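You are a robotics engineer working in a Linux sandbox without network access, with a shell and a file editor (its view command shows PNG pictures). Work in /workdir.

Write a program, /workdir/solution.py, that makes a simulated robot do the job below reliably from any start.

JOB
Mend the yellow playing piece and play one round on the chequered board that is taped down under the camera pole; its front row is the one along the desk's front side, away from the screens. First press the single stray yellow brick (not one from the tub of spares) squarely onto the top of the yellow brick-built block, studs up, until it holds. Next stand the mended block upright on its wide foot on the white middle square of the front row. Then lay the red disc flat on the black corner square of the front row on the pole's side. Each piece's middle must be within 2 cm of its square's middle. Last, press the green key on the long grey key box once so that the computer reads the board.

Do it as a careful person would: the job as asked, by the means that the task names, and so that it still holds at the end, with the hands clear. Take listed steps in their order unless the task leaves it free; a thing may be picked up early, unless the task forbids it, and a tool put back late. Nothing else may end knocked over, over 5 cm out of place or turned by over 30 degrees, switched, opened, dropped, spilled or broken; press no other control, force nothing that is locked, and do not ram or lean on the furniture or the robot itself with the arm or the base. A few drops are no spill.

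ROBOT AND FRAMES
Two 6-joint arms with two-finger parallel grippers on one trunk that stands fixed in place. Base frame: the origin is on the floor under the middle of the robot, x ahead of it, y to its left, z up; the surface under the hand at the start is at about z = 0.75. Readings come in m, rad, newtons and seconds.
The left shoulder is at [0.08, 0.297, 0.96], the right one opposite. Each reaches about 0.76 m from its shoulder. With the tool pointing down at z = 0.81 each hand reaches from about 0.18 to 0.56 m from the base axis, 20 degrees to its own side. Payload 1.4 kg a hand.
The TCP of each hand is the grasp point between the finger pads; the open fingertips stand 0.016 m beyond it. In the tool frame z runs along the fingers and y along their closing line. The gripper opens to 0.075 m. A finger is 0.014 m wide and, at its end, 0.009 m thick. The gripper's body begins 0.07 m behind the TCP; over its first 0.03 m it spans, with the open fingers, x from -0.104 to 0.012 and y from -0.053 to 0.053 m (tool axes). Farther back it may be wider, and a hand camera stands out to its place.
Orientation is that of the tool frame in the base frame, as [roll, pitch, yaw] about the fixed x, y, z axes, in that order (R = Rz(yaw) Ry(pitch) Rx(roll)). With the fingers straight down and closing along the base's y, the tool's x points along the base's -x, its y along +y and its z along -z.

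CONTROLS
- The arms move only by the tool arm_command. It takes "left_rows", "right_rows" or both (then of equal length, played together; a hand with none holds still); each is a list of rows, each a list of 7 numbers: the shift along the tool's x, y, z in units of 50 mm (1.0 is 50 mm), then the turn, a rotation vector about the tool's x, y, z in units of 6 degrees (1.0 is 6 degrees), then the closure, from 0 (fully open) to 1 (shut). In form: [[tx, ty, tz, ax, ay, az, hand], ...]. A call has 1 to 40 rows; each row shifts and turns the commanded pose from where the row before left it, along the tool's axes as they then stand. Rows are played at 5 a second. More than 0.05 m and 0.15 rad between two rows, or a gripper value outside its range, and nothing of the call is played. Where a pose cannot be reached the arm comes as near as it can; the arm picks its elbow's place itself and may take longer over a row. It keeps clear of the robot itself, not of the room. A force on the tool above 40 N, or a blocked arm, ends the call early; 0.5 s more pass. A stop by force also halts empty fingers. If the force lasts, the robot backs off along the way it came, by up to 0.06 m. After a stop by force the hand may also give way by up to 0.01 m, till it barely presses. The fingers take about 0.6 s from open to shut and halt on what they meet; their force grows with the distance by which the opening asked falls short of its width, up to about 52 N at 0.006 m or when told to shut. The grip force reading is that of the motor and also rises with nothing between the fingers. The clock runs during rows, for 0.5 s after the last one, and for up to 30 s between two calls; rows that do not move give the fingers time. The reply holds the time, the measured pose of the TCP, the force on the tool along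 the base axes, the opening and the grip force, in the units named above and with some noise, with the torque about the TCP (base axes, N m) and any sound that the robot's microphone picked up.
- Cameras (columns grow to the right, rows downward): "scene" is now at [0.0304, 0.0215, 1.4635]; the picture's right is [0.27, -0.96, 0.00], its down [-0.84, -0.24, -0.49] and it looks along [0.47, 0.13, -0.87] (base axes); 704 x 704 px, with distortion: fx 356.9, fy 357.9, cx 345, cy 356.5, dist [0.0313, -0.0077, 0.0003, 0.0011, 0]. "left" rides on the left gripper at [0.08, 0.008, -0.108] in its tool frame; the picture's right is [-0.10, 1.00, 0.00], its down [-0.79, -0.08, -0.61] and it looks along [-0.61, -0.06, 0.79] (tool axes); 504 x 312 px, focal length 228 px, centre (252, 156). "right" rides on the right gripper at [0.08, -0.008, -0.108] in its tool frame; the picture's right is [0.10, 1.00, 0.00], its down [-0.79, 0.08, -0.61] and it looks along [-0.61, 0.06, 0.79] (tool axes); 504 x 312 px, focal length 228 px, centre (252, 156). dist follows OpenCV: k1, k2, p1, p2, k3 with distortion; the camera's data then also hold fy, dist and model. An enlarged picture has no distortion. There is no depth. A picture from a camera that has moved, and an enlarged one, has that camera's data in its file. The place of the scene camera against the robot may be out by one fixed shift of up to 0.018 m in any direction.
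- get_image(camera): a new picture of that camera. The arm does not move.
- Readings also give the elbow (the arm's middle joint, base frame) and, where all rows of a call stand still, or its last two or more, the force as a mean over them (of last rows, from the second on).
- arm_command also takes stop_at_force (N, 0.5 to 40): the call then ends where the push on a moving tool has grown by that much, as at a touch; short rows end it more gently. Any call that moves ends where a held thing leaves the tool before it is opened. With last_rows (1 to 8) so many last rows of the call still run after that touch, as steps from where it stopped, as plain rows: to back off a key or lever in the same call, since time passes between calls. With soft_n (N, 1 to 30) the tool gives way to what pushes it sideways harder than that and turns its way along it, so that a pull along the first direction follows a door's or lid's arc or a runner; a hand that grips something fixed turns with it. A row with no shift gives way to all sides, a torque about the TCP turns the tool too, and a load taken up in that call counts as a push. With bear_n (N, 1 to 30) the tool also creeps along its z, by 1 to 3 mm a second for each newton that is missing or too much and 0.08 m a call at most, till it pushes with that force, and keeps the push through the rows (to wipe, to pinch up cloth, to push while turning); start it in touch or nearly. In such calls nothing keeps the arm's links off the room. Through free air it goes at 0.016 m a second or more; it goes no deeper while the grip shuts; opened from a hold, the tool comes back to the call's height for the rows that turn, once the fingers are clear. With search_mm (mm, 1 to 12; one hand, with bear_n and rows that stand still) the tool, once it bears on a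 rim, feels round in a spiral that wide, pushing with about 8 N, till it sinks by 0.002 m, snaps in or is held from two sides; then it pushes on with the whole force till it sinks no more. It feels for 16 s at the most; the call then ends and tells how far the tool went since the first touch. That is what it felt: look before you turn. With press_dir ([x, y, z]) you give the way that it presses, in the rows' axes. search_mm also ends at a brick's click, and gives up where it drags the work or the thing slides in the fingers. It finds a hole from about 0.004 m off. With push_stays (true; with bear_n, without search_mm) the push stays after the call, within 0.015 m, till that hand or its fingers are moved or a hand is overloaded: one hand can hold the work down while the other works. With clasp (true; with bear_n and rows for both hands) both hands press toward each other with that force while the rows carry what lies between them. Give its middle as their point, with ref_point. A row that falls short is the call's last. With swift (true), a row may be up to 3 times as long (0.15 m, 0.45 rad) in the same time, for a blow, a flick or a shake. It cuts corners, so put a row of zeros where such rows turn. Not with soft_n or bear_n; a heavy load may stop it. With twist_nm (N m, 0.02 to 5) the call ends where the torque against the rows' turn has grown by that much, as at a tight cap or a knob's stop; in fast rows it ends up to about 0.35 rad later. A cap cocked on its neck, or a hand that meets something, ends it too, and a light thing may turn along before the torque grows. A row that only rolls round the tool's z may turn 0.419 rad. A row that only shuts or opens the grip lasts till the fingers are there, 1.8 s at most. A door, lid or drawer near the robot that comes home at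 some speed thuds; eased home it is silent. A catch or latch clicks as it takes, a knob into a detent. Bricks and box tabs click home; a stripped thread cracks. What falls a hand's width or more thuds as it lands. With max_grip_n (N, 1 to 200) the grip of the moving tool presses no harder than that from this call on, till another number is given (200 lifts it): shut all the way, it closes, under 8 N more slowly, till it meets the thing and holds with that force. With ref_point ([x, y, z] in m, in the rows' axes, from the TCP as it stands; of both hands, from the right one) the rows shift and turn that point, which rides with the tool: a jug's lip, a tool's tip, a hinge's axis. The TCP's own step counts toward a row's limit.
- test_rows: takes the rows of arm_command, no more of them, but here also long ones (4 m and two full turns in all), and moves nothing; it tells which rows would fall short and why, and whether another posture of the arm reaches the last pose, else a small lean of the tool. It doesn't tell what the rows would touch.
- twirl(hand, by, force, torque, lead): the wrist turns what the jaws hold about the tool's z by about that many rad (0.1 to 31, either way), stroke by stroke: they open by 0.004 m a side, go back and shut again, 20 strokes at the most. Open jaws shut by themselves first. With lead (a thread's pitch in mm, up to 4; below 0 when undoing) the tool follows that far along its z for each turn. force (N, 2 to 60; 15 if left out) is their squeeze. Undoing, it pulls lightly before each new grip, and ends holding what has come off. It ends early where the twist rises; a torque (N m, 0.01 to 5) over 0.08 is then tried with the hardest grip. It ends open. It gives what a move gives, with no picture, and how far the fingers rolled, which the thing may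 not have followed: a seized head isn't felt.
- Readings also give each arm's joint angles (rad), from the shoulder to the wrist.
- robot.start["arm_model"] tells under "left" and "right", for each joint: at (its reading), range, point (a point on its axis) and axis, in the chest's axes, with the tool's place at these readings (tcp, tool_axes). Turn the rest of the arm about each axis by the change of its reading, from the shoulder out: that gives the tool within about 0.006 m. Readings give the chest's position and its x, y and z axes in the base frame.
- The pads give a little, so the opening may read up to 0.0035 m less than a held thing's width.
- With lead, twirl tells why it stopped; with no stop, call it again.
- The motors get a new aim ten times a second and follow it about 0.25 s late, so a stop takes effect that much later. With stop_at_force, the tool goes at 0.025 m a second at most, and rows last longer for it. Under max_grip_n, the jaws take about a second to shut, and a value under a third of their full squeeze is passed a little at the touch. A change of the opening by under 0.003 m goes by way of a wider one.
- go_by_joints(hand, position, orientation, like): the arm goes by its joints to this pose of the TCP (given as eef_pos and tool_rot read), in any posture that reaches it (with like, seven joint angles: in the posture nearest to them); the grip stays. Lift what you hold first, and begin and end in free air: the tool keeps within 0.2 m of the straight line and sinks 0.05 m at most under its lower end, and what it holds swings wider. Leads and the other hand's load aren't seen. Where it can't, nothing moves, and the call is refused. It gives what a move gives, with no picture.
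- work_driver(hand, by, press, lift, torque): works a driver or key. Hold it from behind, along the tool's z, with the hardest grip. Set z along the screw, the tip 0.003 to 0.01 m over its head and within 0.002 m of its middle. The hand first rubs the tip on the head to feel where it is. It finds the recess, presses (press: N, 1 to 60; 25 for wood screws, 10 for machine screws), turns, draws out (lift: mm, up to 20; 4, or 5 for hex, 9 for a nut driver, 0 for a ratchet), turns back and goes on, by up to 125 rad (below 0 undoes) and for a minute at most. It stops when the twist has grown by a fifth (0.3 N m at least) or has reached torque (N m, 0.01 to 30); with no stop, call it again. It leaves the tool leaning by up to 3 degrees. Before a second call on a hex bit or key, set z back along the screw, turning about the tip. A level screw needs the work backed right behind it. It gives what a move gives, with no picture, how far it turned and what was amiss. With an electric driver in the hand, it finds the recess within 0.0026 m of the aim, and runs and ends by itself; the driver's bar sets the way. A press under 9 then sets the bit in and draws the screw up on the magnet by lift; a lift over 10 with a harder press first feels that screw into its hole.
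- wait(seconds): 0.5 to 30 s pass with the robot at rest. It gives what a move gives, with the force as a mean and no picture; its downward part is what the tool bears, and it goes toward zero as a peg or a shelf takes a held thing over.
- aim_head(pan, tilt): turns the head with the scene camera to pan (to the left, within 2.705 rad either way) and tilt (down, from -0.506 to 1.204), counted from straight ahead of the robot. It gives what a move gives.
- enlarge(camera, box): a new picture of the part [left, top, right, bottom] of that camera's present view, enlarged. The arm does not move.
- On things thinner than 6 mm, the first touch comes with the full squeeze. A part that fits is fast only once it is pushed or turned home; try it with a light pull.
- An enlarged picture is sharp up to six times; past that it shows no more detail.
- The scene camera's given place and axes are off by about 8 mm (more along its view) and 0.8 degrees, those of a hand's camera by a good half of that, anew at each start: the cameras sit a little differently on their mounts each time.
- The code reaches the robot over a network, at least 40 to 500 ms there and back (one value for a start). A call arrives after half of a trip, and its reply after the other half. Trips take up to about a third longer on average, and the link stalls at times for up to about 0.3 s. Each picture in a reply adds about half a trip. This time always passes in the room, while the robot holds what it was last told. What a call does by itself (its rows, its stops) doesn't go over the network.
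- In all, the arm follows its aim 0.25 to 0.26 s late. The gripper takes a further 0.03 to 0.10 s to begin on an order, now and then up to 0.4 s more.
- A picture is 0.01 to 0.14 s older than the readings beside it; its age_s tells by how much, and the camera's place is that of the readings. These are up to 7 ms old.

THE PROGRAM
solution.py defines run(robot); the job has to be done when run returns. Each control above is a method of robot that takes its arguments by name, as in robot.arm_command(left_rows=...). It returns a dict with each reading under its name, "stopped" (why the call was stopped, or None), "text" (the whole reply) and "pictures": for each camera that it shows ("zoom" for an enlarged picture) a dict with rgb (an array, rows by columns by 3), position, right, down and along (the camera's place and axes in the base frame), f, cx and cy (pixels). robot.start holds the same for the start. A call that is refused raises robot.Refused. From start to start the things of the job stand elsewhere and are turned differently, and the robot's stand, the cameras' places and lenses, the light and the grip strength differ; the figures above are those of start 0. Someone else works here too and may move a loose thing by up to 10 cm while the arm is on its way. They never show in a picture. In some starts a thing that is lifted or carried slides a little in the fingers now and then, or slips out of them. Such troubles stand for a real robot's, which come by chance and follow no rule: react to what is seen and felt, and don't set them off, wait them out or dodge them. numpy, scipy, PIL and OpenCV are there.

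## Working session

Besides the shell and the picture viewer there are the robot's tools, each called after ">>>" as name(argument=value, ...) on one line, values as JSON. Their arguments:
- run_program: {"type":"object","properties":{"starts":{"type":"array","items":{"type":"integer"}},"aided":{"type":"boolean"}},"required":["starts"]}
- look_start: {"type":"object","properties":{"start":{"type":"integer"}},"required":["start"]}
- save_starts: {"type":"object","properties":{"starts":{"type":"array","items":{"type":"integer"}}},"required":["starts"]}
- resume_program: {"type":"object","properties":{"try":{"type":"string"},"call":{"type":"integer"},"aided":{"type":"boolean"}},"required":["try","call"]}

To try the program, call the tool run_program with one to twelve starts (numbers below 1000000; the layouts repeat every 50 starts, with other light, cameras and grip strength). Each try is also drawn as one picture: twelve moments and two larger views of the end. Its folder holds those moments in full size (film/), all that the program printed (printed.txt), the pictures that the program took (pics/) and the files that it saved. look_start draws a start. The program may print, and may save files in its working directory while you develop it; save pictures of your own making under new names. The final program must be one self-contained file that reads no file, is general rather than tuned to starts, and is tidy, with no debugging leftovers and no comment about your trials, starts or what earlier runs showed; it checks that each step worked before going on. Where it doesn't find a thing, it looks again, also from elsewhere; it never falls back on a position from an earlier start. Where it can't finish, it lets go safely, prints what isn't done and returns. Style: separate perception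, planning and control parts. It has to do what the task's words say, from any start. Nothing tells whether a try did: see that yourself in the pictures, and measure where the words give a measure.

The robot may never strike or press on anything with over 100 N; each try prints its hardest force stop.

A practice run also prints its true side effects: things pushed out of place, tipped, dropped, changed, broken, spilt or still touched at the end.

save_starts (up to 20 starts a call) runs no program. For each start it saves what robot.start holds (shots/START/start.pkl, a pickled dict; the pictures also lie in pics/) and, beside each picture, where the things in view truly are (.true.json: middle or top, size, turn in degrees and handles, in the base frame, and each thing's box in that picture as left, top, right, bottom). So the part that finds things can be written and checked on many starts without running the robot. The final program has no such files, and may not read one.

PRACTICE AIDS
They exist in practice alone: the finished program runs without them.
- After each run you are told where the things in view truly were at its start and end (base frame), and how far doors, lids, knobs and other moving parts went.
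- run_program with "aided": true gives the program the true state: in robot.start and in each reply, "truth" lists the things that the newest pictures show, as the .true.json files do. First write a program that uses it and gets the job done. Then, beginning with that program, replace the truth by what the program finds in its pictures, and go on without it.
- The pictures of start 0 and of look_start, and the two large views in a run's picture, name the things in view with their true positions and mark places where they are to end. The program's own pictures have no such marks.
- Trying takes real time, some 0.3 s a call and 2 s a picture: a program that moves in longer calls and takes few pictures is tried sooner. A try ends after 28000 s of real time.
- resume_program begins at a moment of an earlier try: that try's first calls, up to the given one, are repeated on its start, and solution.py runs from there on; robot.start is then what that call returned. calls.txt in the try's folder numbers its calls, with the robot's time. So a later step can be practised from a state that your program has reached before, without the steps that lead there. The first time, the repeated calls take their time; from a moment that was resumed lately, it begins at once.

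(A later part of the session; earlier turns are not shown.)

```bash
cd /workdir; grep -n "plan_transfer\|PRINT\|gauge_seat\|gauge_hold \[\|press<\|explain" runs/061_start24/trace.txt | cut -c1-170 | head -190
```

```text
1:PRINT SCENARIO slipdi90@24
18:explain_fits block [449.7 252.9 750.   -0.   -0.   21.5]; brick [563.9 196.2 750.   -0.   -0.   44.5]; disc [258.5 -64.2 750.   -0.    0.   -0. ]
19:plan_transfer brick left m1.10 w32 hold [ 0.  19.6 90. ] goal [449.7 252.9 778.8  -0.   -0.   21.5]
32:gauge_hold [ -1.6  -0.  -19.8  -0.   22.5  90. ]
35:gauge_hold [ -1.8  -0.  -19.5  -0.   22.6  90. ]
40:gauge_hold [ -1.3  -0.1 -20.2  -0.   22.4  90. ]
45: p20 gauge_seat edges BRICK 0.72 [456.  235.1 781.7  -1.3  -3.2  20.5]
46: p20 gauge_seat e225 o0.93 up1.0 BLOCK 0.80 [457.  235.2 752.8  -1.7  -3.3  20.7]
47:gauge_seat [ 0.4  0.5  1.2  0.4 -0.1 -0.2]
48:  m45 l press<press_home t65 [452.2 242.  795.6] F15.5 op30.2   
49:  m46 l press<press_home t67 [453.7 240.7 798.6] F3.0 op30.2   
51:gauge_hold [ -1.2  -0.1 -20.3  -0.   22.4  90. ]
54:gauge_hold [ -1.3  -0.1 -20.2  -0.   22.4  90. ]
60: p25 gauge_seat edges BRICK 0.73 [453.9 234.1 781.4  -1.3  -2.8  21.3]
61: p25 gauge_seat e225 o0.94 up1.0 BLOCK 0.81 [454.6 234.4 752.7  -2.1  -3.2  20.8]
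62:gauge_seat [0.4 0.4 1.2 0.9 0.1 0.5]
63:  m55 l press<press_home t79 [449.8 240.8 794.9] F17.7 op30.2   
64:  m56 l press<press_home t81 [451.6 239.7 798.6] F3.1 op30.2   
67:gauge_hold [ -2.6   0.  -18.6   0.   22.9  90. ]
70:gauge_hold [ -1.3  -0.1 -20.2  -0.   22.4  90. ]
76: p30 gauge_seat edges BRICK 0.73 [450.6 233.5 781.9  -0.9  -3.   22.5]
77: p30 gauge_seat e228 o0.94 up1.0 BLOCK 0.81 [451.6 233.5 752.7  -2.   -3.2  22.1]
78:gauge_seat [ 0.3  0.2  1.2  1.1 -0.2  0.4]
79:  m65 l press<press_home t93 [446.  240.3 794.9] F18.4 op30.2   
80:  m66 l press<press_home t95 [448.2 238.8 799. ] F3.5 op30.2   
82:gauge_hold [ -1.2  -0.1 -20.4  -0.   22.4  90. ]
85:gauge_hold [ -1.4  -0.1 -20.   -0.   22.4  90. ]
93: p35 gauge_seat edges BRICK 0.73 [447.4 231.6 781.9  -1.2  -2.8  23.2]
94: p35 gauge_seat e214 o0.93 up1.0 BLOCK 0.80 [448.4 231.3 752.7  -1.9  -3.1  22.8]
95:gauge_seat [ 0.4  0.4  1.2  0.8 -0.   0.4]
96:  m77 l press<press_home t112 [443.3 238.5 795.1] F18.9 op30.2   
97:  m78 l press<press_home t114 [445.3 236.6 798.7] F3.9 op30.2   
99:gauge_hold [ -1.9  -0.  -19.4  -0.   22.7  90. ]
102:gauge_hold [ -1.4  -0.1 -20.1  -0.   22.4  90. ]
105:PRINT Setback: the brick does not hold
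165:explain_fits block [444.9 238.4 750.   -0.   -0.   24.6]; brick [565.  182.8 750.   -0.    0.   46. ]; disc [262.8 -74.2 750.   -0.    0.   -0. ]
166:plan_transfer brick left m1.07 w16 hold [ 0.  28.6 -0. ] goal [444.9 238.4 778.8  -0.   -0.   24.6]
179:gauge_hold [ -2.9   0.1 -19.6   0.   28.4  -0. ]
182:gauge_hold [ -2.7   0.  -19.9   0.   28.2  -0. ]
187:gauge_hold [ -3.    0.1 -19.5   0.   28.3  -0. ]
193: p54 gauge_seat edges BRICK 0.74 [443.1 231.2 784.1  -1.3  -1.9  21.9]
194: p54 gauge_seat e290 o0.95 up1.0 BLOCK 0.79 [447.3 232.2 752.9  -1.   -2.5  23.1]
195:gauge_seat [-0.9 -0.4  1.2 -0.   0.6 -1.1]
198:gauge_hold [ -3.6   0.1 -18.7   0.   28.5  -0. ]
204: p58 gauge_seat edges BRICK 0.74 [448.7 234.6 781.8  -0.9  -2.5  23.5]
205: p58 gauge_seat e251 o0.94 up1.0 BLOCK 0.78 [446.3 232.5 752.9  -1.   -2.1  22.8]
206:gauge_seat [ 1.5  0.2  1.2 -0.  -0.4  0.7]
209:gauge_hold [ -2.9   0.  -19.6   0.   28.3  -0. ]
214: p62 gauge_seat edges BRICK 0.75 [448.7 234.8 781.5  -0.9  -3.4  23.2]
215: p62 gauge_seat e290 o0.94 up1.0 BLOCK 0.79 [446.2 233.4 753.1  -1.2  -2.6  25.2]
216:gauge_seat [ 0.4 -0.7  1.2 -0.  -0.9 -2. ]
219:gauge_hold [ -2.2  -0.  -20.5   0.   28.1   0. ]
225: p66 gauge_seat edges BRICK 0.77 [445.8 236.7 781.6  -1.1  -2.9  25.9]
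226: p66 gauge_seat e256 o0.94 up1.0 BLOCK 0.78 [444.  235.6 752.9  -1.   -2.2  24.5]
227:gauge_seat [ 0.2 -0.5  1.2 -0.4 -0.6  1.4]
228:  m190 l press<press_home t279 [436.  233.  795.8] F17.5 op14.4   
229:  m191 l press<press_home t282 [438.9 233.9 799.5] F2.5 op14.4   
231:gauge_hold [ -3.8   0.2 -18.4   0.   28.6  -0. ]
234:gauge_hold [ -2.8   0.  -19.8   0.   28.3  -0. ]
241: p71 gauge_seat edges BRICK 0.73 [441.  236.9 783.5  -0.7  -1.6  24.5]
242: p71 gauge_seat e268 o0.94 up1.0 BLOCK 0.79 [444.3 237.5 752.7  -0.9  -2.3  24.8]
243:gauge_seat [-0.9 -0.3  1.2  0.5  0.5 -0.3]
246:gauge_hold [ -3.    0.1 -19.4   0.   28.4  -0. ]
252: p75 gauge_seat edges BRICK 0.74 [444.2 239.6 781.5  -0.8  -2.2  24.6]
253: p75 gauge_seat e255 o0.94 up1.0 BLOCK 0.77 [441.7 238.5 752.9  -1.1  -2.3  24.2]
254:gauge_seat [ 0.8 -0.9  1.2  0.4 -0.   0.4]
257:gauge_hold [ -2.6   0.  -20.    0.   28.3  -0. ]
264: p79 gauge_seat edges BRICK 0.77 [439.5 240.5 783.1  -0.6  -1.9  24.2]
265: p79 gauge_seat e241 o0.94 up1.0 BLOCK 0.78 [441.4 240.4 752.8  -0.9  -2.2  23.8]
266:gauge_seat [-0.3 -0.1  1.2  0.4  0.2  0.3]
267:  m218 l press<press_home t321 [433.5 238.4 795.1] F20.4 op14.4   
268:  m219 l press<press_home t324 [436.9 239.8 799.5] F3.1 op14.4   
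270:gauge_hold [ -3.8   0.2 -18.4   0.   28.6  -0. ]
273:gauge_hold [ -2.2  -0.1 -20.5   0.   28.2  -0. ]
280: p84 gauge_seat edges BRICK 0.78 [443.5 243.8 781.8  -1.   -3.   24.8]
281: p84 gauge_seat e284 o0.94 up1.0 BLOCK 0.79 [441.5 242.4 753.1  -1.1  -2.4  26.6]
282:gauge_seat [ 0.5 -0.5  1.2 -0.1 -0.6 -1.9]
285:gauge_hold [ -1.7  -0.1 -21.2  -0.   28.    0. ]
290: p88 gauge_seat edges BRICK 0.76 [437.3 243.8 782.8  -1.6  -2.2  26.7]
291: p88 gauge_seat e251 o0.93 up1.0 BLOCK 0.78 [438.8 243.8 752.7  -1.2  -2.3  26.7]
292:gauge_seat [-0.3 -0.4  1.2 -0.3  0.3  0. ]
293:  m236 l press<press_home t348 [431.7 241.6 794.5] F22.0 op14.4   
294:  m237 l press<press_home t351 [434.7 243.1 799.2] F2.3 op14.4   
296:gauge_hold [ -3.3   0.  -19.   -0.   28.4  -0. ]
299:gauge_hold [ -2.5   0.  -20.1   0.   28.2  -0. ]
306: p93 gauge_seat edges BRICK 0.79 [437.5 247.6 782.4  -0.9  -2.   27.4]
307: p93 gauge_seat e259 o0.93 up1.0 BLOCK 0.79 [438.  246.7 752.8  -1.1  -2.3  26.4]
308:gauge_seat [-0.   0.1  1.2  0.3  0.2  1. ]
309:  m247 l press<press_home t366 [430.1 244.8 795.2] F19.5 op14.4   
310:  m248 l press<press_home t368 [433.4 246.1 799.3] F2.9 op14.4   
312:gauge_hold [ -3.7   0.1 -18.5   0.   28.5  -0. ]
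315:gauge_hold [ -3.2   0.1 -19.2   0.   28.4  -0. ]
318:PRINT Setback: the brick does not hold
341:explain_fits block [436.4 250.6 750.   -0.   -0.   26.7]; brick [560.7 178.  750.   -0.    0.   45.9]; disc [261.9 -78.4 750.   -0.    0.   -0. ]
342:plan_transfer brick left m1.01 w32 hold [-0.  19.6 90. ] goal [436.4 250.6 778.8  -0.   -0.   26.7]
356:gauge_hold [ -5.9  -0.1 -17.5  -0.   17.8  90. ]
359:gauge_hold [ -5.9  -0.  -17.5  -0.   17.8  90. ]
364:gauge_hold [ -6.   -0.  -17.4  -0.   17.9  90. ]
369: p112 gauge_seat edges BRICK 0.71 [439.8 245.8 780.3  -1.   -2.9  25.9]
370: p112 gauge_seat e236 o0.95 up1.0 BLOCK 0.80 [439.1 247.4 751.7  -1.   -2.9  25.6]
371:gauge_seat [ 1.2 -1.   1.2  0.  -0.   0.3]
374:gauge_hold [ -5.9  -0.  -17.5  -0.   17.8  90. ]
380: p116 gauge_seat edges BRICK 0.73 [438.5 245.  780.5  -1.6  -2.7  24.2]
381: p116 gauge_seat e219 o0.94 up1.0 BLOCK 0.79 [439.3 245.2 751.5  -0.9  -2.6  24.4]
382:gauge_seat [ 0.4  0.5  1.2 -0.7  0.2 -0.1]
383:  m308 l press<press_home t467 [436.3 245.5 795.6] F13.4 op30.3   
384:  m309 l press<press_home t468 [436.2 245.6 795.3] F15.8 op30.3   
385:  m310 l press<press_home t470 [438.1 244.9 798.1] F3.5 op30.3   
387:gauge_hold [ -6.3   0.  -17.   -0.   18.1  90. ]
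390:gauge_hold [ -5.9  -0.  -17.5  -0.   17.9  90. ]
398: p121 gauge_seat edges BRICK 0.73 [436.9 243.1 780.5  -1.5  -2.9  23.9]
399: p121 gauge_seat e211 o0.95 up1.0 BLOCK 0.77 [437.1 245.1 751.5  -1.4  -2.7  24.3]
400:gauge_seat [ 0.1 -1.7  1.2 -0.1 -0.1 -0.4]
403:gauge_hold [ -5.9  -0.1 -17.5  -0.   17.8  90. ]
408: p125 gauge_seat edges BRICK 0.74 [436.2 244.4 780.7  -1.5  -2.9  24.6]
409: p125 gauge_seat e226 o0.95 up1.0 BLOCK 0.79 [436.9 244.4 751.7  -1.1  -2.7  23.1]
410:gauge_seat [ 0.4  0.5  1.2 -0.4 -0.   1.5]
411:  m328 l press<press_home t496 [434.1 245.1 794.4] F17.2 op30.3   
412:  m329 l press<press_home t498 [435.6 244.9 797.6] F4.7 op30.3   
415:gauge_hold [ -6.4   0.  -16.8  -0.   18.2  90. ]
418:gauge_hold [ -5.9  -0.  -17.5  -0.   17.9  90. ]
425: p130 gauge_seat edges BRICK 0.73 [433.1 242.8 780.8  -1.4  -2.6  23. ]
426: p130 gauge_seat e214 o0.95 up1.0 BLOCK 0.79 [434.  243.  751.7  -0.8  -2.8  23.6]
427:gauge_seat [ 0.3  0.5  1.2 -0.5  0.4 -0.6]
428:  m339 l press<press_home t513 [431.4 243.8 794.1] F19.6 op30.3   
429:  m340 l press<press_home t515 [433.2 243.  797.5] F3.9 op30.3   
432:gauge_hold [ -6.4   0.1 -16.8  -0.   18.2  90. ]
435:gauge_hold [ -5.9  -0.  -17.5  -0.   17.8  90. ]
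441: p135 gauge_seat edges BRICK 0.74 [430.4 242.  780.5  -1.5  -2.7  24.6]
442: p135 gauge_seat e217 o0.95 up1.0 BLOCK 0.78 [431.2 242.3 751.5  -0.9  -2.6  24.8]
443:gauge_seat [ 0.2  0.4  1.2 -0.6  0.2 -0.2]
444:  m349 l press<press_home t527 [428.6 243.2 794.4] F18.1 op30.3   
445:  m350 l press<press_home t530 [430.3 242.7 798.1] F3.6 op30.3   
447:gauge_hold [ -6.3   0.1 -17.   -0.   18.1  90. ]
450:gauge_hold [ -5.9  -0.  -17.5  -0.   17.9  90. ]
453:PRINT Setback: the brick does not hold
515:explain_fits block [427.9 244.5 750.   -0.   -0.   25.6]; brick [561.6 173.8 750.   -0.    0.   46.4]; disc [264.4 -80.1 750.   -0.    0.   -0. ]
516:plan_transfer brick left m0.97 w16 hold [-0.  28.6 -0. ] goal [427.9 244.5 778.8  -0.   -0.   25.6]
529:gauge_hold [ -3.7   0.2 -20.3   0.   28.9  -0. ]
532:gauge_hold [ -3.4   0.1 -20.8   0.   28.7  -0. ]
537:gauge_hold [ -3.5   0.1 -20.6   0.   28.7  -0. ]
542: p154 gauge_seat edges BRICK 0.76 [431.7 244.3 781.4  -1.   -3.3  23.8]
543: p154 gauge_seat e260 o0.93 up1.0 BLOCK 0.78 [429.3 242.9 753.   -1.2  -2.5  25.6]
544:gauge_seat [ 0.5 -0.5  1.2 -0.2 -0.8 -1.9]
547:gauge_hold [ -2.8   0.  -21.6   0.   28.5   0. ]
552: p158 gauge_seat edges BRICK 0.76 [426.7 243.  783.8  -0.7  -1.3  25.1]
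553: p158 gauge_seat e254 o0.93 up1.0 BLOCK 0.78 [430.6 244.  752.6  -0.9  -2.3  25.1]
554:gauge_seat [-0.8 -0.3  1.2  0.6  0.8  0. ]
557:gauge_hold [ -3.2   0.  -21.1   0.   28.6  -0. ]
564: p163 gauge_seat edges BRICK 0.77 [434.  247.6 781.2  -1.1  -3.   27.2]
565: p163 gauge_seat e270 o0.94 up1.0 BLOCK 0.80 [431.8 246.3 752.7  -1.3  -2.4  29.1]
566:gauge_seat [ 0.2 -0.8  1.2 -0.1 -0.6 -1.9]
569:gauge_hold [ -3.2   0.  -21.    0.   28.7  -0. ]
574: p167 gauge_seat edges BRICK 0.77 [435.4 249.7 781.2  -1.   -3.2  30.1]
575: p167 gauge_seat e278 o0.93 up1.0 BLOCK 0.79 [433.  248.1 752.8  -1.7  -2.7  30.9]
576:gauge_seat [ 0.3 -1.   1.2  0.3 -0.8 -0.8]
579:gauge_hold [ -2.3  -0.2 -22.2   0.   28.4   0. ]
585: p171 gauge_seat edges BRICK 0.77 [431.8 251.4 781.8  -1.1  -2.3  32.3]
586: p171 gauge_seat e232 o0.92 up1.0 BLOCK 0.77 [431.2 250.3 752.6  -1.2  -2.1  28. ]
587:gauge_seat [ 0.1 -0.4  1.2  0.  -0.2  4.2]
590:gauge_hold [ -3.2   0.  -21.    0.   28.7  -0. ]
595: p175 gauge_seat edges BRICK 0.76 [428.4 252.  782.6  -0.8  -1.6  28.2]
596: p175 gauge_seat e235 o0.94 up1.0 BLOCK 0.76 [429.3 251.5 752.9  -1.   -2.5  27.9]
597:gauge_seat [-0.2 -0.2  1.2  0.6  0.7  0.3]
598:  m478 l press<press_home t717 [425.2 250.5 796.2] F17.9 op14.7   
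599:  m479 l press<press_home t719 [428.4 251.2 800. ] F2.3 op14.7   
601:gauge_hold [ -3.7   0.1 -20.4   0.   28.8  -0. ]
604:gauge_hold [ -3.5   0.1 -20.6   0.   28.8  -0. ]
618: p183 gauge_seat edges BRICK 0.76 [434.9 256.1 781.5  -0.7  -2.4  27.7]
619: p183 gauge_seat e237 o0.94 up1.0 BLOCK 0.77 [433.7 254.1 752.8  -1.2  -2.8  27.3]
620:gauge_seat [0.2 0.2 1.2 0.6 0.  0.4]
621:  m496 l press<press_home t745 [428.7 253.3 795.5] F21.4 op14.7   
622:  m497 l press<press_home t748 [432.6 254.2 800.3] F2.0 op14.7   
624:gauge_hold [ -3.8   0.  -20.3   0.   28.9  -0. ]
627:gauge_hold [ -3.5   0.  -20.6   0.   28.8  -0. ]
636: p189 gauge_seat edges BRICK 0.74 [440.2 258.6 780.9  -0.7  -2.8  28.2]
637: p189 gauge_seat e239 o0.93 up1.0 BLOCK 0.77 [436.6 256.5 752.9  -1.   -2.5  27.7]
638:gauge_seat [ 0.9 -0.6  1.3  0.1 -0.4  0.5]
641:gauge_hold [ -3.5   0.  -20.7   0.   28.8  -0. ]
646: p193 gauge_seat edges BRICK 0.75 [438.4 258.2 781.7  -1.   -2.6  28. ]
647: p193 gauge_seat e244 o0.93 up1.0 BLOCK 0.77 [436.9 256.  753.   -0.9  -2.5  27.5]
648:gauge_seat [ 0.5  0.4  1.2 -0.2 -0.1  0.5]
649:  m516 l press<press_home t775 [432.1 255.7 794.9] F22.8 op14.7   
650:  m517 l press<press_home t778 [436.4 256.2 800.2] F2.7 op14.7   
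652:gauge_hold [ -3.8   0.  -20.2   0.   28.9  -0. ]
655:gauge_hold [ -3.5   0.  -20.7   0.   28.8  -0. ]
663: p198 gauge_seat edges BRICK 0.76 [444.9 259.  781.5  -0.8  -3.5  28.2]
664: p198 gauge_seat e249 o0.94 up1.0 BLOCK 0.79 [442.8 257.8 753.   -0.9  -2.4  27.7]
665:gauge_seat [ 0.3 -0.7  1.2 -0.4 -0.9  0.5]
666:  m528 l press<press_home t795 [435.1 254.9 796.4] F22.5 op14.7  snap, pop 
```

```bash
cd /workdir; for d in runs/*_start24 runs/*_start74 runs/*_start124 runs/*_start174; do [ -f $d/trace.txt ] && { echo == $d; grep "plan_transfer brick\|press<\|gauge_seat \[" $d/trace.txt | cut -c1-130 | head -12; }; done 2>/dev/null | head -120; sed -n 36,58p runs/061_start24/trace.txt | cut -c1-150
```

```text
== runs/026_start24
plan_transfer brick left m1.10 w32 hold [ 0.  19.6 90. ] goal [449.5 252.7 778.8  -0.   -0.   21.7]
gauge_seat [ 0.1  0.2  1.2  0.5  0.1 -1.2]
  m48 l press<press t77 [451.2 240.9 796.1] F14.4 op30.4   
gauge_seat [ 0.2  3.3  1.3  1.6 -0.3 -0.3]
gauge_seat [ 0.1  0.2  1.2  0.6 -0.3  0.1]
  m60 l press<press t95 [449.7 238.9 795.8] F15.8 op30.4   
gauge_seat [ 0.1  3.3  1.3  1.7 -0.3  0.9]
gauge_seat [ 0.5  0.7  1.2 -0.3 -0.1 -0. ]
gauge_seat [ 0.7 -1.9  1.2  0.5 -0.3  0.4]
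gauge_seat [ 0.   0.3  1.2  0.8 -0.2  0.2]
  m88 l press<press t135 [442.  234.1 795.8] F16.0 op30.4   
gauge_seat [ 0.1  3.3  1.3  1.6 -0.3  0.8]
== runs/061_start24
plan_transfer brick left m1.10 w32 hold [ 0.  19.6 90. ] goal [449.7 252.9 778.8  -0.   -0.   21.5]
gauge_seat [ 0.4  0.5  1.2  0.4 -0.1 -0.2]
  m45 l press<press_home t65 [452.2 242.  795.6] F15.5 op30.2   
  m46 l press<press_home t67 [453.7 240.7 798.6] F3.0 op30.2   
gauge_seat [0.4 0.4 1.2 0.9 0.1 0.5]
  m55 l press<press_home t79 [449.8 240.8 794.9] F17.7 op30.2   
  m56 l press<press_home t81 [451.6 239.7 798.6] F3.1 op30.2   
gauge_seat [ 0.3  0.2  1.2  1.1 -0.2  0.4]
  m65 l press<press_home t93 [446.  240.3 794.9] F18.4 op30.2   
  m66 l press<press_home t95 [448.2 238.8 799. ] F3.5 op30.2   
gauge_seat [ 0.4  0.4  1.2  0.8 -0.   0.4]
  m77 l press<press_home t112 [443.3 238.5 795.1] F18.9 op30.2   
== runs/030_start74
plan_transfer brick left m1.09 w32 hold [-0.  24.2 90. ] goal [456.1 255.6 778.8  -0.   -0.   21.6]
plan_transfer brick left m1.07 w16 hold [ 0.  28.6  0. ] goal [456.  255.5 778.8  -0.   -0.   21.5]
gauge_seat [ 0.2 -1.   1.2 -0.  -1.2 -0.7]
gauge_seat [ 0.4 -0.4  1.2  0.2 -0.2 -0.1]
  m105 l press<press t185 [444.2 236.  799.1] F17.4 op14.2  snap 
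gauge_seat [-2.5  0.1  1.2  0.7  0.6 -0.1]
  m212 r press<press t387 [ 462.2 -241.5  799.2] F5.5 op0.9   
== runs/055_start124
plan_transfer brick left m1.11 w32 hold [-0.  19.6 90. ] goal [437.7 252.6 778.8   0.    0.   21.7]
gauge_seat [ 0.4  0.5  1.2 -0.3  0.1 -1.1]
  m48 l press<press_home t69 [450.3 241.  797.5] F14.7 op30.2  snap 
  m49 l press<press_home t71 [451.9 239.9 800.3] F2.7 op30.2   
  m181 r press<press_key t290 [ 462.  -241.2  798.8] F5.5 op0.0   
  m182 r press<press_key t292 [ 462.  -241.   799.5] F1.9 op0.0   
 p16 sight_piece e236 o0.93 up1.0 BLOCK 0.79 [457.4 237.3 752.9  -0.7  -3.7  22.2]
  m37 l descend<run_in t54 [453.3 244.1 820.7] F1.6 op30.2   
  m38 l descend<run_in t56 [451.1 244.7 811.2] F1.6 op30.2   
 p17 gauge_hold edges BRICK 0.70 [454.7 238.2 792.4  -0.8  -3.5  22.8]
gauge_hold [ -1.3  -0.1 -20.2  -0.   22.4  90. ]
 p18 track_piece e215 o0.95 up1.0 BLOCK 0.77 [455.7 235.2 752.9  -1.5  -3.2  20.5]
  m41 l descend<run_in t60 [451.5 240.9 804.1] F1.5 op30.2   
 p19 track_piece e214 o0.94 up1.0 BLOCK 0.81 [455.4 234.8 753.   -1.6  -3.2  20.3]
  m43 l sink<seat_brick t62 [452.9 240.9 799.9] F4.0 op30.2   
 p20 gauge_seat edges BRICK 0.72 [456.  235.1 781.7  -1.3  -3.2  20.5]
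 p20 gauge_seat e225 o0.93 up1.0 BLOCK 0.80 [457.  235.2 752.8  -1.7  -3.3  20.7]
gauge_seat [ 0.4  0.5  1.2  0.4 -0.1 -0.2]
  m45 l press<press_home t65 [452.2 242.  795.6] F15.5 op30.2   
  m46 l press<press_home t67 [453.7 240.7 798.6] F3.0 op30.2   
 p21 gauge_hold edges BRICK 0.72 [457.1 233.8 779.8  -1.5  -3.   21. ]
gauge_hold [ -1.2  -0.1 -20.3  -0.   22.4  90. ]
  m48 l rise<holds t70 [449.6 241.3 809. ] F-2.8 op30.2   
 p22 gauge_hold edges BRICK 0.71 [452.6 234.5 790.2  -1.5  -2.1  20.9]
gauge_hold [ -1.3  -0.1 -20.2  -0.   22.4  90. ]
 p23 track_piece e215 o0.93 up1.0 BLOCK 0.78 [454.5 235.1 753.3  -1.4  -3.3  21.1]
 p23 track_piece e206 o0.93 up1.0 BLOCK 0.78 [454.5 235.1 753.3  -1.4  -3.3  21.1]
  m51 l descend<run_in t73 [450.1 240.2 803.1] F1.8 op30.2   
 p24 track_piece e224 o0.94 up1.0 BLOCK 0.81 [453.9 234.4 752.7  -1.7  -3.1  21. ]
```

```bash
cd /workdir; sed -n 660,790p runs/061_start24/trace.txt | cut -c1-150; cat dev/w.py; cat dev/lib50.py
```

```text
  m524 l descend<run_in t789 [432.3 255.3 805.1] F2.1 op14.7   
 p197 track_piece e286 o0.93 up1.0 BLOCK 0.80 [439.6 256.9 753.3  -0.9  -2.3  27.9]
  m526 l sink<seat_brick t792 [435.3 255.  801.7] F4.9 op14.7   
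 p198 gauge_seat edges BRICK 0.76 [444.9 259.  781.5  -0.8  -3.5  28.2]
 p198 gauge_seat e249 o0.94 up1.0 BLOCK 0.79 [442.8 257.8 753.   -0.9  -2.4  27.7]
gauge_seat [ 0.3 -0.7  1.2 -0.4 -0.9  0.5]
  m528 l press<press_home t795 [435.1 254.9 796.4] F22.5 op14.7  snap, pop 
  m529 l press<press_home t798 [437.9 256.  800.6] F3.4 op14.7   
 p199 gauge_hold edges BRICK 0.79 [444.8 259.2 781.7  -0.   -2.9  28. ]
gauge_hold [ -3.9   0.1 -20.    0.   29.1  -0. ]
  m531 l rise<holds t801 [437.  254.9 811.6] F-2.7 op14.7   
 p200 gauge_hold edges BRICK 0.80 [443.3 257.9 792.8   0.   -2.2  27.6]
gauge_hold [ -4.2   0.1 -19.6   0.   29.1  -0. ]
 p201 track_piece e243 o0.93 up1.0 BLOCK 0.78 [445.1 258.  763.8  -0.3  -2.8  27.8]
 p201 track_piece e245 o0.93 up1.0 BLOCK 0.78 [445.1 258.  763.8  -0.3  -2.8  27.8]
  m534 l descend<run_in t804 [438.  256.7 805.6] F2.1 op14.7   
  m535 l sink<touch_down t806 [438.2 256.4 804.4] F1.9 op14.7   
  m536 l sink<touch_down t807 [438.2 256.6 803.8] F2.2 op14.7   
  m537 l sink<touch_down t808 [438.3 256.4 802.5] F2.0 op14.7   
  m538 l sink<touch_down t810 [437.3 256.3 801.3] F1.8 op14.7   
  m539 l sink<touch_down t811 [437.3 256.4 801.1] F2.6 op14.7   
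  m540 l sink<touch_down t812 [437.7 256.3 800.8] F2.8 op14.7   
  m541 l sink<touch_down t814 [438.5 256.3 800.9] F3.0 op14.7   
  m542 l sink<touch_down t815 [438.8 256.4 800.4] F4.6 op14.7   
  m543 l sink<touch_down t816 [439.  256.5 800.8] F1.8 op14.7   
  m544 l set_opening<let_go t818 [438.5 256.4 800.7] F1.1 op23.2   
  m545 l rise<release t820 [437.9 255.9 859.2] F-3.4 op23.2   
  m546 l travel<park t825 [261.8 379.  966.8] F-1.9 op23.2   
 p203 find_pieces BRICK NONE ['0.52', '0.49', '0.54', '0.53']
 p203 find_pieces e119 o0.82 up1.0 BLOCK 0.65 [442.6 255.6 759.9   0.    0.   28.3]
 p203 find_pieces e248 o0.91 up1.0 MENDED 0.71 [446.9 258.2 752.3   0.    0.   27.9]
 p204 find_pieces e71 o0.95 up1.0 DISC 0.91 [260.  -80.1 759.2   0.   -0.   -0. ]
explain_fits mended block [448.2 259.1 750.    0.    0.   27.9]; disc [262.9 -80.9 750.   -0.    0.   -0. ]
plan_transfer mended block left m0.37 w16 hold [-0.  43.9  0. ] goal [661.4 -11.  753.   -0.    0.  -31.1]
plan_transfer mended block left m1.00 w32 hold [-0.  0. 90.] goal [374.3  66.5 750.    0.    0.  -32.1]
plan_transfer mended block right m0.60 w16 hold [-0.  43.9  0. ] goal [665.6 -15.3 753.   -0.    0.   28.9]
  m552 l travel<sight t837 [448.2 259.3 828.9] F0.2 op45.3   
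 p206 sight_piece e263 o0.94 up1.0 MENDED 0.74 [448.9 257.4 749.6  -1.3  -2.8  29. ]
  m555 l straddle<grip t840 [446.9 258.9 819.8] F-1.8 op45.3   
  m556 l descend<run_in t842 [451.3 257.3 821.8] F2.0 op45.3   
  m557 l descend<run_in t844 [445.1 258.3 812.5] F1.4 op45.3   
 p207 track_piece e188 o0.95 up1.0 MENDED 0.71 [448.4 257.6 749.1  -1.2  -2.   27.4]
  m559 l sink<straddle t847 [445.8 258.  784.3] F1.6 op45.3   
 p208 track_piece e223 o0.94 up1.0 MENDED 0.73 [447.2 258.  748.5  -1.4  -2.   26.7]
  m561 l sink<straddle t849 [445.7 258.3 783.4] F1.9 op45.3   
  m562 l set_opening<grip t851 [443.9 259.3 781.8] F0.8 op31.3   
  m563 l rise<pick_up t854 [442.7 258.8 814.7] F-2.6 op31.3   
 p209 gauge_hold edges MENDED 0.70 [444.1 256.6 780.7  -0.6  -1.   28.6]
gauge_hold [  1.7  -0.2 -34.1  -0.    0.7  90. ]
  m565 l travel<carry_over t858 [373.6  67.1 814. ] F-1.4 op31.3   
 p210 gauge_hold edges MENDED 0.69 [373.7  65.2 780.6  -1.3  -1.4 -32.4]
 p210 gauge_hold e183 o0.94 up1.0 MENDED 0.69 [373.7  65.2 780.6  -1.3  -1.4 -32.4]
gauge_hold [  1.3  -0.1 -33.4  -0.    0.   90. ]
  m567 l descend<run_in t862 [377.1  64.3 817.3] F1.4 op31.3   
  m568 l descend<run_in t864 [373.8  67.9 809.5] F1.6 op31.3   
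  m569 l sink<touch_down t866 [373.6  67.9 809.1] F1.9 op31.3   
  m570 l sink<touch_down t867 [373.6  67.7 808.9] F1.8 op31.3   
  m571 l sink<touch_down t868 [373.8  67.3 807.5] F1.6 op31.3   
  m572 l sink<touch_down t870 [373.7  67.9 805.4] F2.1 op31.3   
  m573 l sink<touch_down t871 [374.   67.5 805.1] F1.8 op31.3   
  m574 l sink<touch_down t872 [374.1  67.1 804. ] F2.0 op31.3   
  m575 l sink<touch_down t873 [374.   67.2 803.9] F1.6 op31.3   
  m576 l sink<touch_down t875 [374.3  67.2 801.9] F2.2 op31.3   
  m577 l sink<touch_down t876 [374.3  66.9 800.7] F1.8 op31.3   
  m578 l sink<touch_down t877 [374.3  66.9 800.3] F1.7 op31.3   
  m579 l sink<touch_down t879 [374.7  66.7 799. ] F2.0 op31.3   
  m580 l sink<touch_down t880 [374.7  66.8 797.8] F2.1 op31.3   
  m581 l sink<touch_down t881 [374.6  66.8 797.7] F1.6 op31.3   
  m582 l sink<touch_down t883 [374.8  66.7 796.6] F1.7 op31.3   
  m583 l sink<touch_down t884 [374.9  66.3 795.3] F1.4 op31.3   
  m584 l sink<touch_down t885 [374.9  66.3 794.4] F2.0 op31.3   
  m585 l sink<touch_down t887 [374.5  66.7 793.6] F2.2 op31.3   
  m586 l sink<touch_down t888 [374.7  66.5 792.2] F2.0 op31.3   
  m587 l sink<touch_down t889 [374.7  66.4 790.9] F1.9 op31.3   
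  m588 l sink<touch_down t891 [374.7  66.3 789.5] F2.0 op31.3   
  m589 l sink<touch_down t892 [374.6  66.4 789.1] F1.7 op31.3   
  m590 l sink<touch_down t893 [374.4  66.3 787.9] F1.0 op31.3   
  m591 l sink<touch_down t894 [374.4  66.5 786.9] F2.2 op31.3   
  m592 l sink<touch_down t896 [374.4  66.4 786.7] F1.8 op31.3   
  m593 l sink<touch_down t897 [374.5  66.3 785.2] F1.9 op31.3   
  m594 l sink<touch_down t898 [374.2  66.9 784.2] F1.8 op31.3   
  m595 l sink<touch_down t900 [374.1  67.3 783. ] F2.2 op31.3   
  m596 l sink<touch_down t901 [374.1  67.3 783. ] F1.8 op31.3   
  m597 l sink<touch_down t902 [374.2  67.4 782.8] F2.8 op31.3   
  m598 l sink<touch_down t904 [374.3  67.4 782.6] F3.7 op31.3   
  m599 l sink<touch_down t905 [374.1  67.1 782.9] F1.7 op31.3   
  m600 l set_opening<let_go t906 [374.3  67.8 782.8] F1.2 op40.1   
  m601 l rise<release t909 [374.4  68.7 840.2] F-2.6 op40.1   
  m602 l travel<park t918 [306.8 350.4 945.4] F0.5 op40.1   
  m603 l travel<park t921 [265.9 378.8 969.1] F1.4 op40.1   
 p212 find_pieces BRICK NONE ['0.59', '0.54', '0.66', '0.65']
 p212 find_pieces BLOCK NONE ['0.58', '0.49', '0.61', '0.48']
 p212 find_pieces e163 o0.89 up1.0 MENDED 0.69 [376.5  72.1 747.4   0.    0.  148.5]
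 p213 find_pieces e76 o0.95 up1.0 DISC 0.91 [260.4 -81.1 758.9   0.   -0.   -0. ]
explain_fits mended block [375.3  71.8 750.   -0.   -0.  148.5]; disc [263.3 -81.9 750.   -0.    0.   -0. ]
plan_transfer mended block right m0.60 w32 hold [-0.  43.9 90. ] goal [666.  -16.3 753.   -0.    0.  118.9]
plan_transfer mended block left m1.00 w32 hold [  0.  -0. -90.] goal [374.7  65.5 750.   -0.   -0.  148.5]
plan_transfer mended block right m0.60 w16 hold [ -0.   43.9 180. ] goal [ 666.   -16.3  753.    -0.     0.  -151.1]
  m609 r travel<sight t936 [375.4  68.6 827.9] F2.8 op46.0   
 p215 sight_piece e102 o0.77 up1.0 MENDED 0.75 [374.5  78.8 749.9   1.3   0.4 150.1]
  m612 r straddle<grip t939 [372.   71.9 824.6] F2.3 op46.0   
  m613 r descend<run_in t941 [375.1  74.5 818.1] F1.3 op46.0   
  m614 r descend<run_in t944 [372.7  74.3 807. ] F1.7 op46.0   
 p216 track_piece e89 o0.74 up1.0 MENDED 0.76 [374.8  79.7 749.8   1.3   0.4 150.5]
  m616 r sink<straddle t946 [372.8  74.  781.2] F2.4 op46.0   
 p217 track_piece MENDED NONE ['0.74']
 p219 sight_piece MENDED NONE ['0.69']
 p220 sight_piece MENDED NONE ['0.71', '0.71']
PRINT Setback: the mended block is not where it was
  m621 r rise<recover t952 [371.1  72.2 839.4] F-3.4 op46.0   
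  m622 r travel<park t959 [ 263.1 -378.8  969.4] F0.4 op46.0   
 p222 find_pieces BRICK NONE ['0.59', '0.54', '0.66', '0.63']
 p222 find_pieces BLOCK NONE ['0.58', '0.47', '0.49', '0.61']
 p222 find_pieces e173 o0.88 up1.0 MENDED 0.69 [376.3  76.3 747.    0.    0.  148.5]
 p223 find_pieces e69 o0.92 up1.0 DISC 0.91 [259.4 -76.8 760.6   0.   -0.   -0. ]
explain_fits mended block [374.9  76.  750.   -0.   -0.  148.5]; disc [262.8 -77.7 750.   -0.    0.   -0. ]
plan_transfer mended block right m0.57 w16 hold [ -0.   43.9 180. ] goal [ 665.5  -12.1  753.    -0.     0.  -151.1]
plan_transfer mended block left m1.00 w32 hold [  0.  -0. -90.] goal [374.2  69.7 750.   -0.   -0.  148.5]
plan_transfer mended block right m0.57 w16 hold [ -0.   43.9 180. ] goal [ 665.5  -12.1  753.    -0.     0.  -151.1]
  m628 r travel<sight t976 [370.2  79.7 826.2] F0.4 op30.3   
 p225 sight_piece e64 o0.68 up1.0 MENDED 0.70 [374.3  74.3 748.9   1.9   4.9 149. ]
  m631 r straddle<grip t979 [372.4  74.6 815.4] F-0.9 op30.3   
  m632 r descend<run_in t981 [377.7  76.7 817. ] F1.9 op30.3   
  m633 r descend<run_in t984 [374.7  74.8 807.7] F2.0 op30.3   
 p226 track_piece e86 o0.68 up1.0 MENDED 0.75 [374.2  75.9 749.1   1.8   4.9 149.6]
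  m635 r sink<straddle t987 [374.8  75.5 780.5] F1.5 op30.3   
 p227 track_piece e77 o0.69 up1.0 MENDED 0.79 [375.6  75.2 748.9   1.8   4.9 149.2]
  m637 r sink<straddle t989 [374.7  75.4 780.4] F1.7 op30.3   
  m638 r set_opening<grip t991 [374.6  75.1 778.1] F1.2 op15.8   
  m639 r rise<pick_up t993 [373.5  72.3 808.3] F-2.6 op15.8   
 p228 gauge_hold edges MENDED 0.78 [373.9  71.5 779.5   0.2   3.3 149.1]
# python3 w.py run[:start] sel cols scale [nofits] [fullsize]: montage of logged views with fits
import pickle,sys,glob; sys.path.insert(0,'/workdir/dev'); from mont import *
ims=[]
for spec in sys.argv[1].split('+'):
  for d in sorted(glob.glob("/workdir/runs/%03d_start%s"%(int(spec.split(":")[0]),(spec.split(":")+["*"])[1]))):
    P=[l for l in pickle.load(open(d+'/log.pkl','rb'))['log'] if l['kind']=='pic']
    sel=sys.argv[2].split(',') if len(sys.argv)>2 and sys.argv[2] else None
    if sel: sel=[x for s in sel for x in ([str(i) for i in range(int(s.split('-')[0]),int(s.split('-')[1])+1)] if '-' in s else [s])]
    for k,l in enumerate(P):
      if sel is None or l['tag'] in sel or str(k) in sel:
        im=cv2.imdecode(l['view']['rgb'],1)
        if (len(sys.argv)<=5 or sys.argv[5]=='f') and l['fits']:
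            f=max(l['fits'],key=lambda f:f[0])
            for u in f[3]: cv2.circle(im,tuple(np.round(np.clip(u,-999,999)*16).astype(int)),6 if im.shape[0]<400 else 20,(0,90,255),-1,cv2.LINE_AA,4)
        if im.shape[0]>312: im=cv2.resize(im,(312,312),interpolation=cv2.INTER_AREA) if len(sys.argv)<=6 else im
        cv2.putText(im,'s%s p%d %s %s'%(d.split('start')[1],k,l['tag'][:11],' '.join('%.2f'%f[0] for f in l['fits'])),(4,16),0,0.5,(0,255,255),1); ims.append(im)
mont(ims,int(sys.argv[3]) if len(sys.argv)>3 else 4,'/workdir/dev/m1.png',float(sys.argv[4]) if len(sys.argv)>4 else 0.8)
import sys,pickle,glob,re,numpy as np
exec(''.join(open(f).read() for f in sorted(glob.glob('/workdir/src/*.py'))))
np.set_printoptions(precision=2,suppress=True,linewidth=200)
def load(n,s): return pickle.load(open('/workdir/runs/%03d_start%d/log.pkl'%(n,s),'rb'))
def pics(D): return [l for l in D['log'] if l['kind']=='pic']
def mkview(l):
    v=View.__new__(View); v.__dict__.update(l['view']); v.rgb=cv2.imdecode(l['view']['rgb'],1)
    v.open=np.unpackbits(l['view']['open'])[:v.rgb.shape[0]*v.rgb.shape[1]].reshape(v.rgb.shape[:2]).astype(np.float32); return v
def desc(T): return np.r_[T[:3,3]*1e3,np.degrees([-T[1,2],T[0,2],heading(T[:3,0])])]
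def draw(v,shape,T,k=3,col=(255,0,0),box=None):
    im=cv2.resize(v.rgb,None,fx=k,fy=k,interpolation=cv2.INTER_CUBIC)
    if T is not None:
      for u in v.project(apply(T,shape.visible_edges(T,v.origin)[0])): cv2.circle(im,tuple(np.round(((u+.5)*k-.5)*16).astype(int)),18,col,-1,cv2.LINE_AA,4)
    return im if box is None else im[box[1]*k:box[3]*k,box[0]*k:box[2]*k]
def save(ims,cols,f='/workdir/dev/m1.png'):
    h=max(i.shape[0] for i in ims); w=max(i.shape[1] for i in ims); R=-(-len(ims)//cols); W=np.zeros((R*h,cols*w,3),np.uint8)
    for i,im in enumerate(ims): W[i//cols*h:i//cols*h+im.shape[0],i%cols*w:i%cols*w+im.shape[1]]=im
    cv2.imwrite(f,W[...,::-1])
```

```bash
cd /workdir; python3 dev/w.py 61:24 19,20,21,25,26,30,31,35,36,66,67,79,80,198,199,201 4 0.9 n; grep -n "p21 \|p26 \|p31 \|p36 " runs/061_start24/trace.txt
```

```text
50: p21 gauge_hold edges BRICK 0.72 [457.1 233.8 779.8  -1.5  -3.   21. ]
65: p26 gauge_hold edges BRICK 0.68 [454.3 234.7 780.8  -1.   -2.8  22. ]
66: p26 gauge_hold BRICK NONE ['0.68', '0.57', '0.48']
81: p31 gauge_hold edges BRICK 0.72 [451.7 231.8 780.1  -1.7  -2.9  22.6]
98: p36 gauge_hold edges BRICK 0.71 [448.6 230.7 780.4  -1.4  -3.   23.6]
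```

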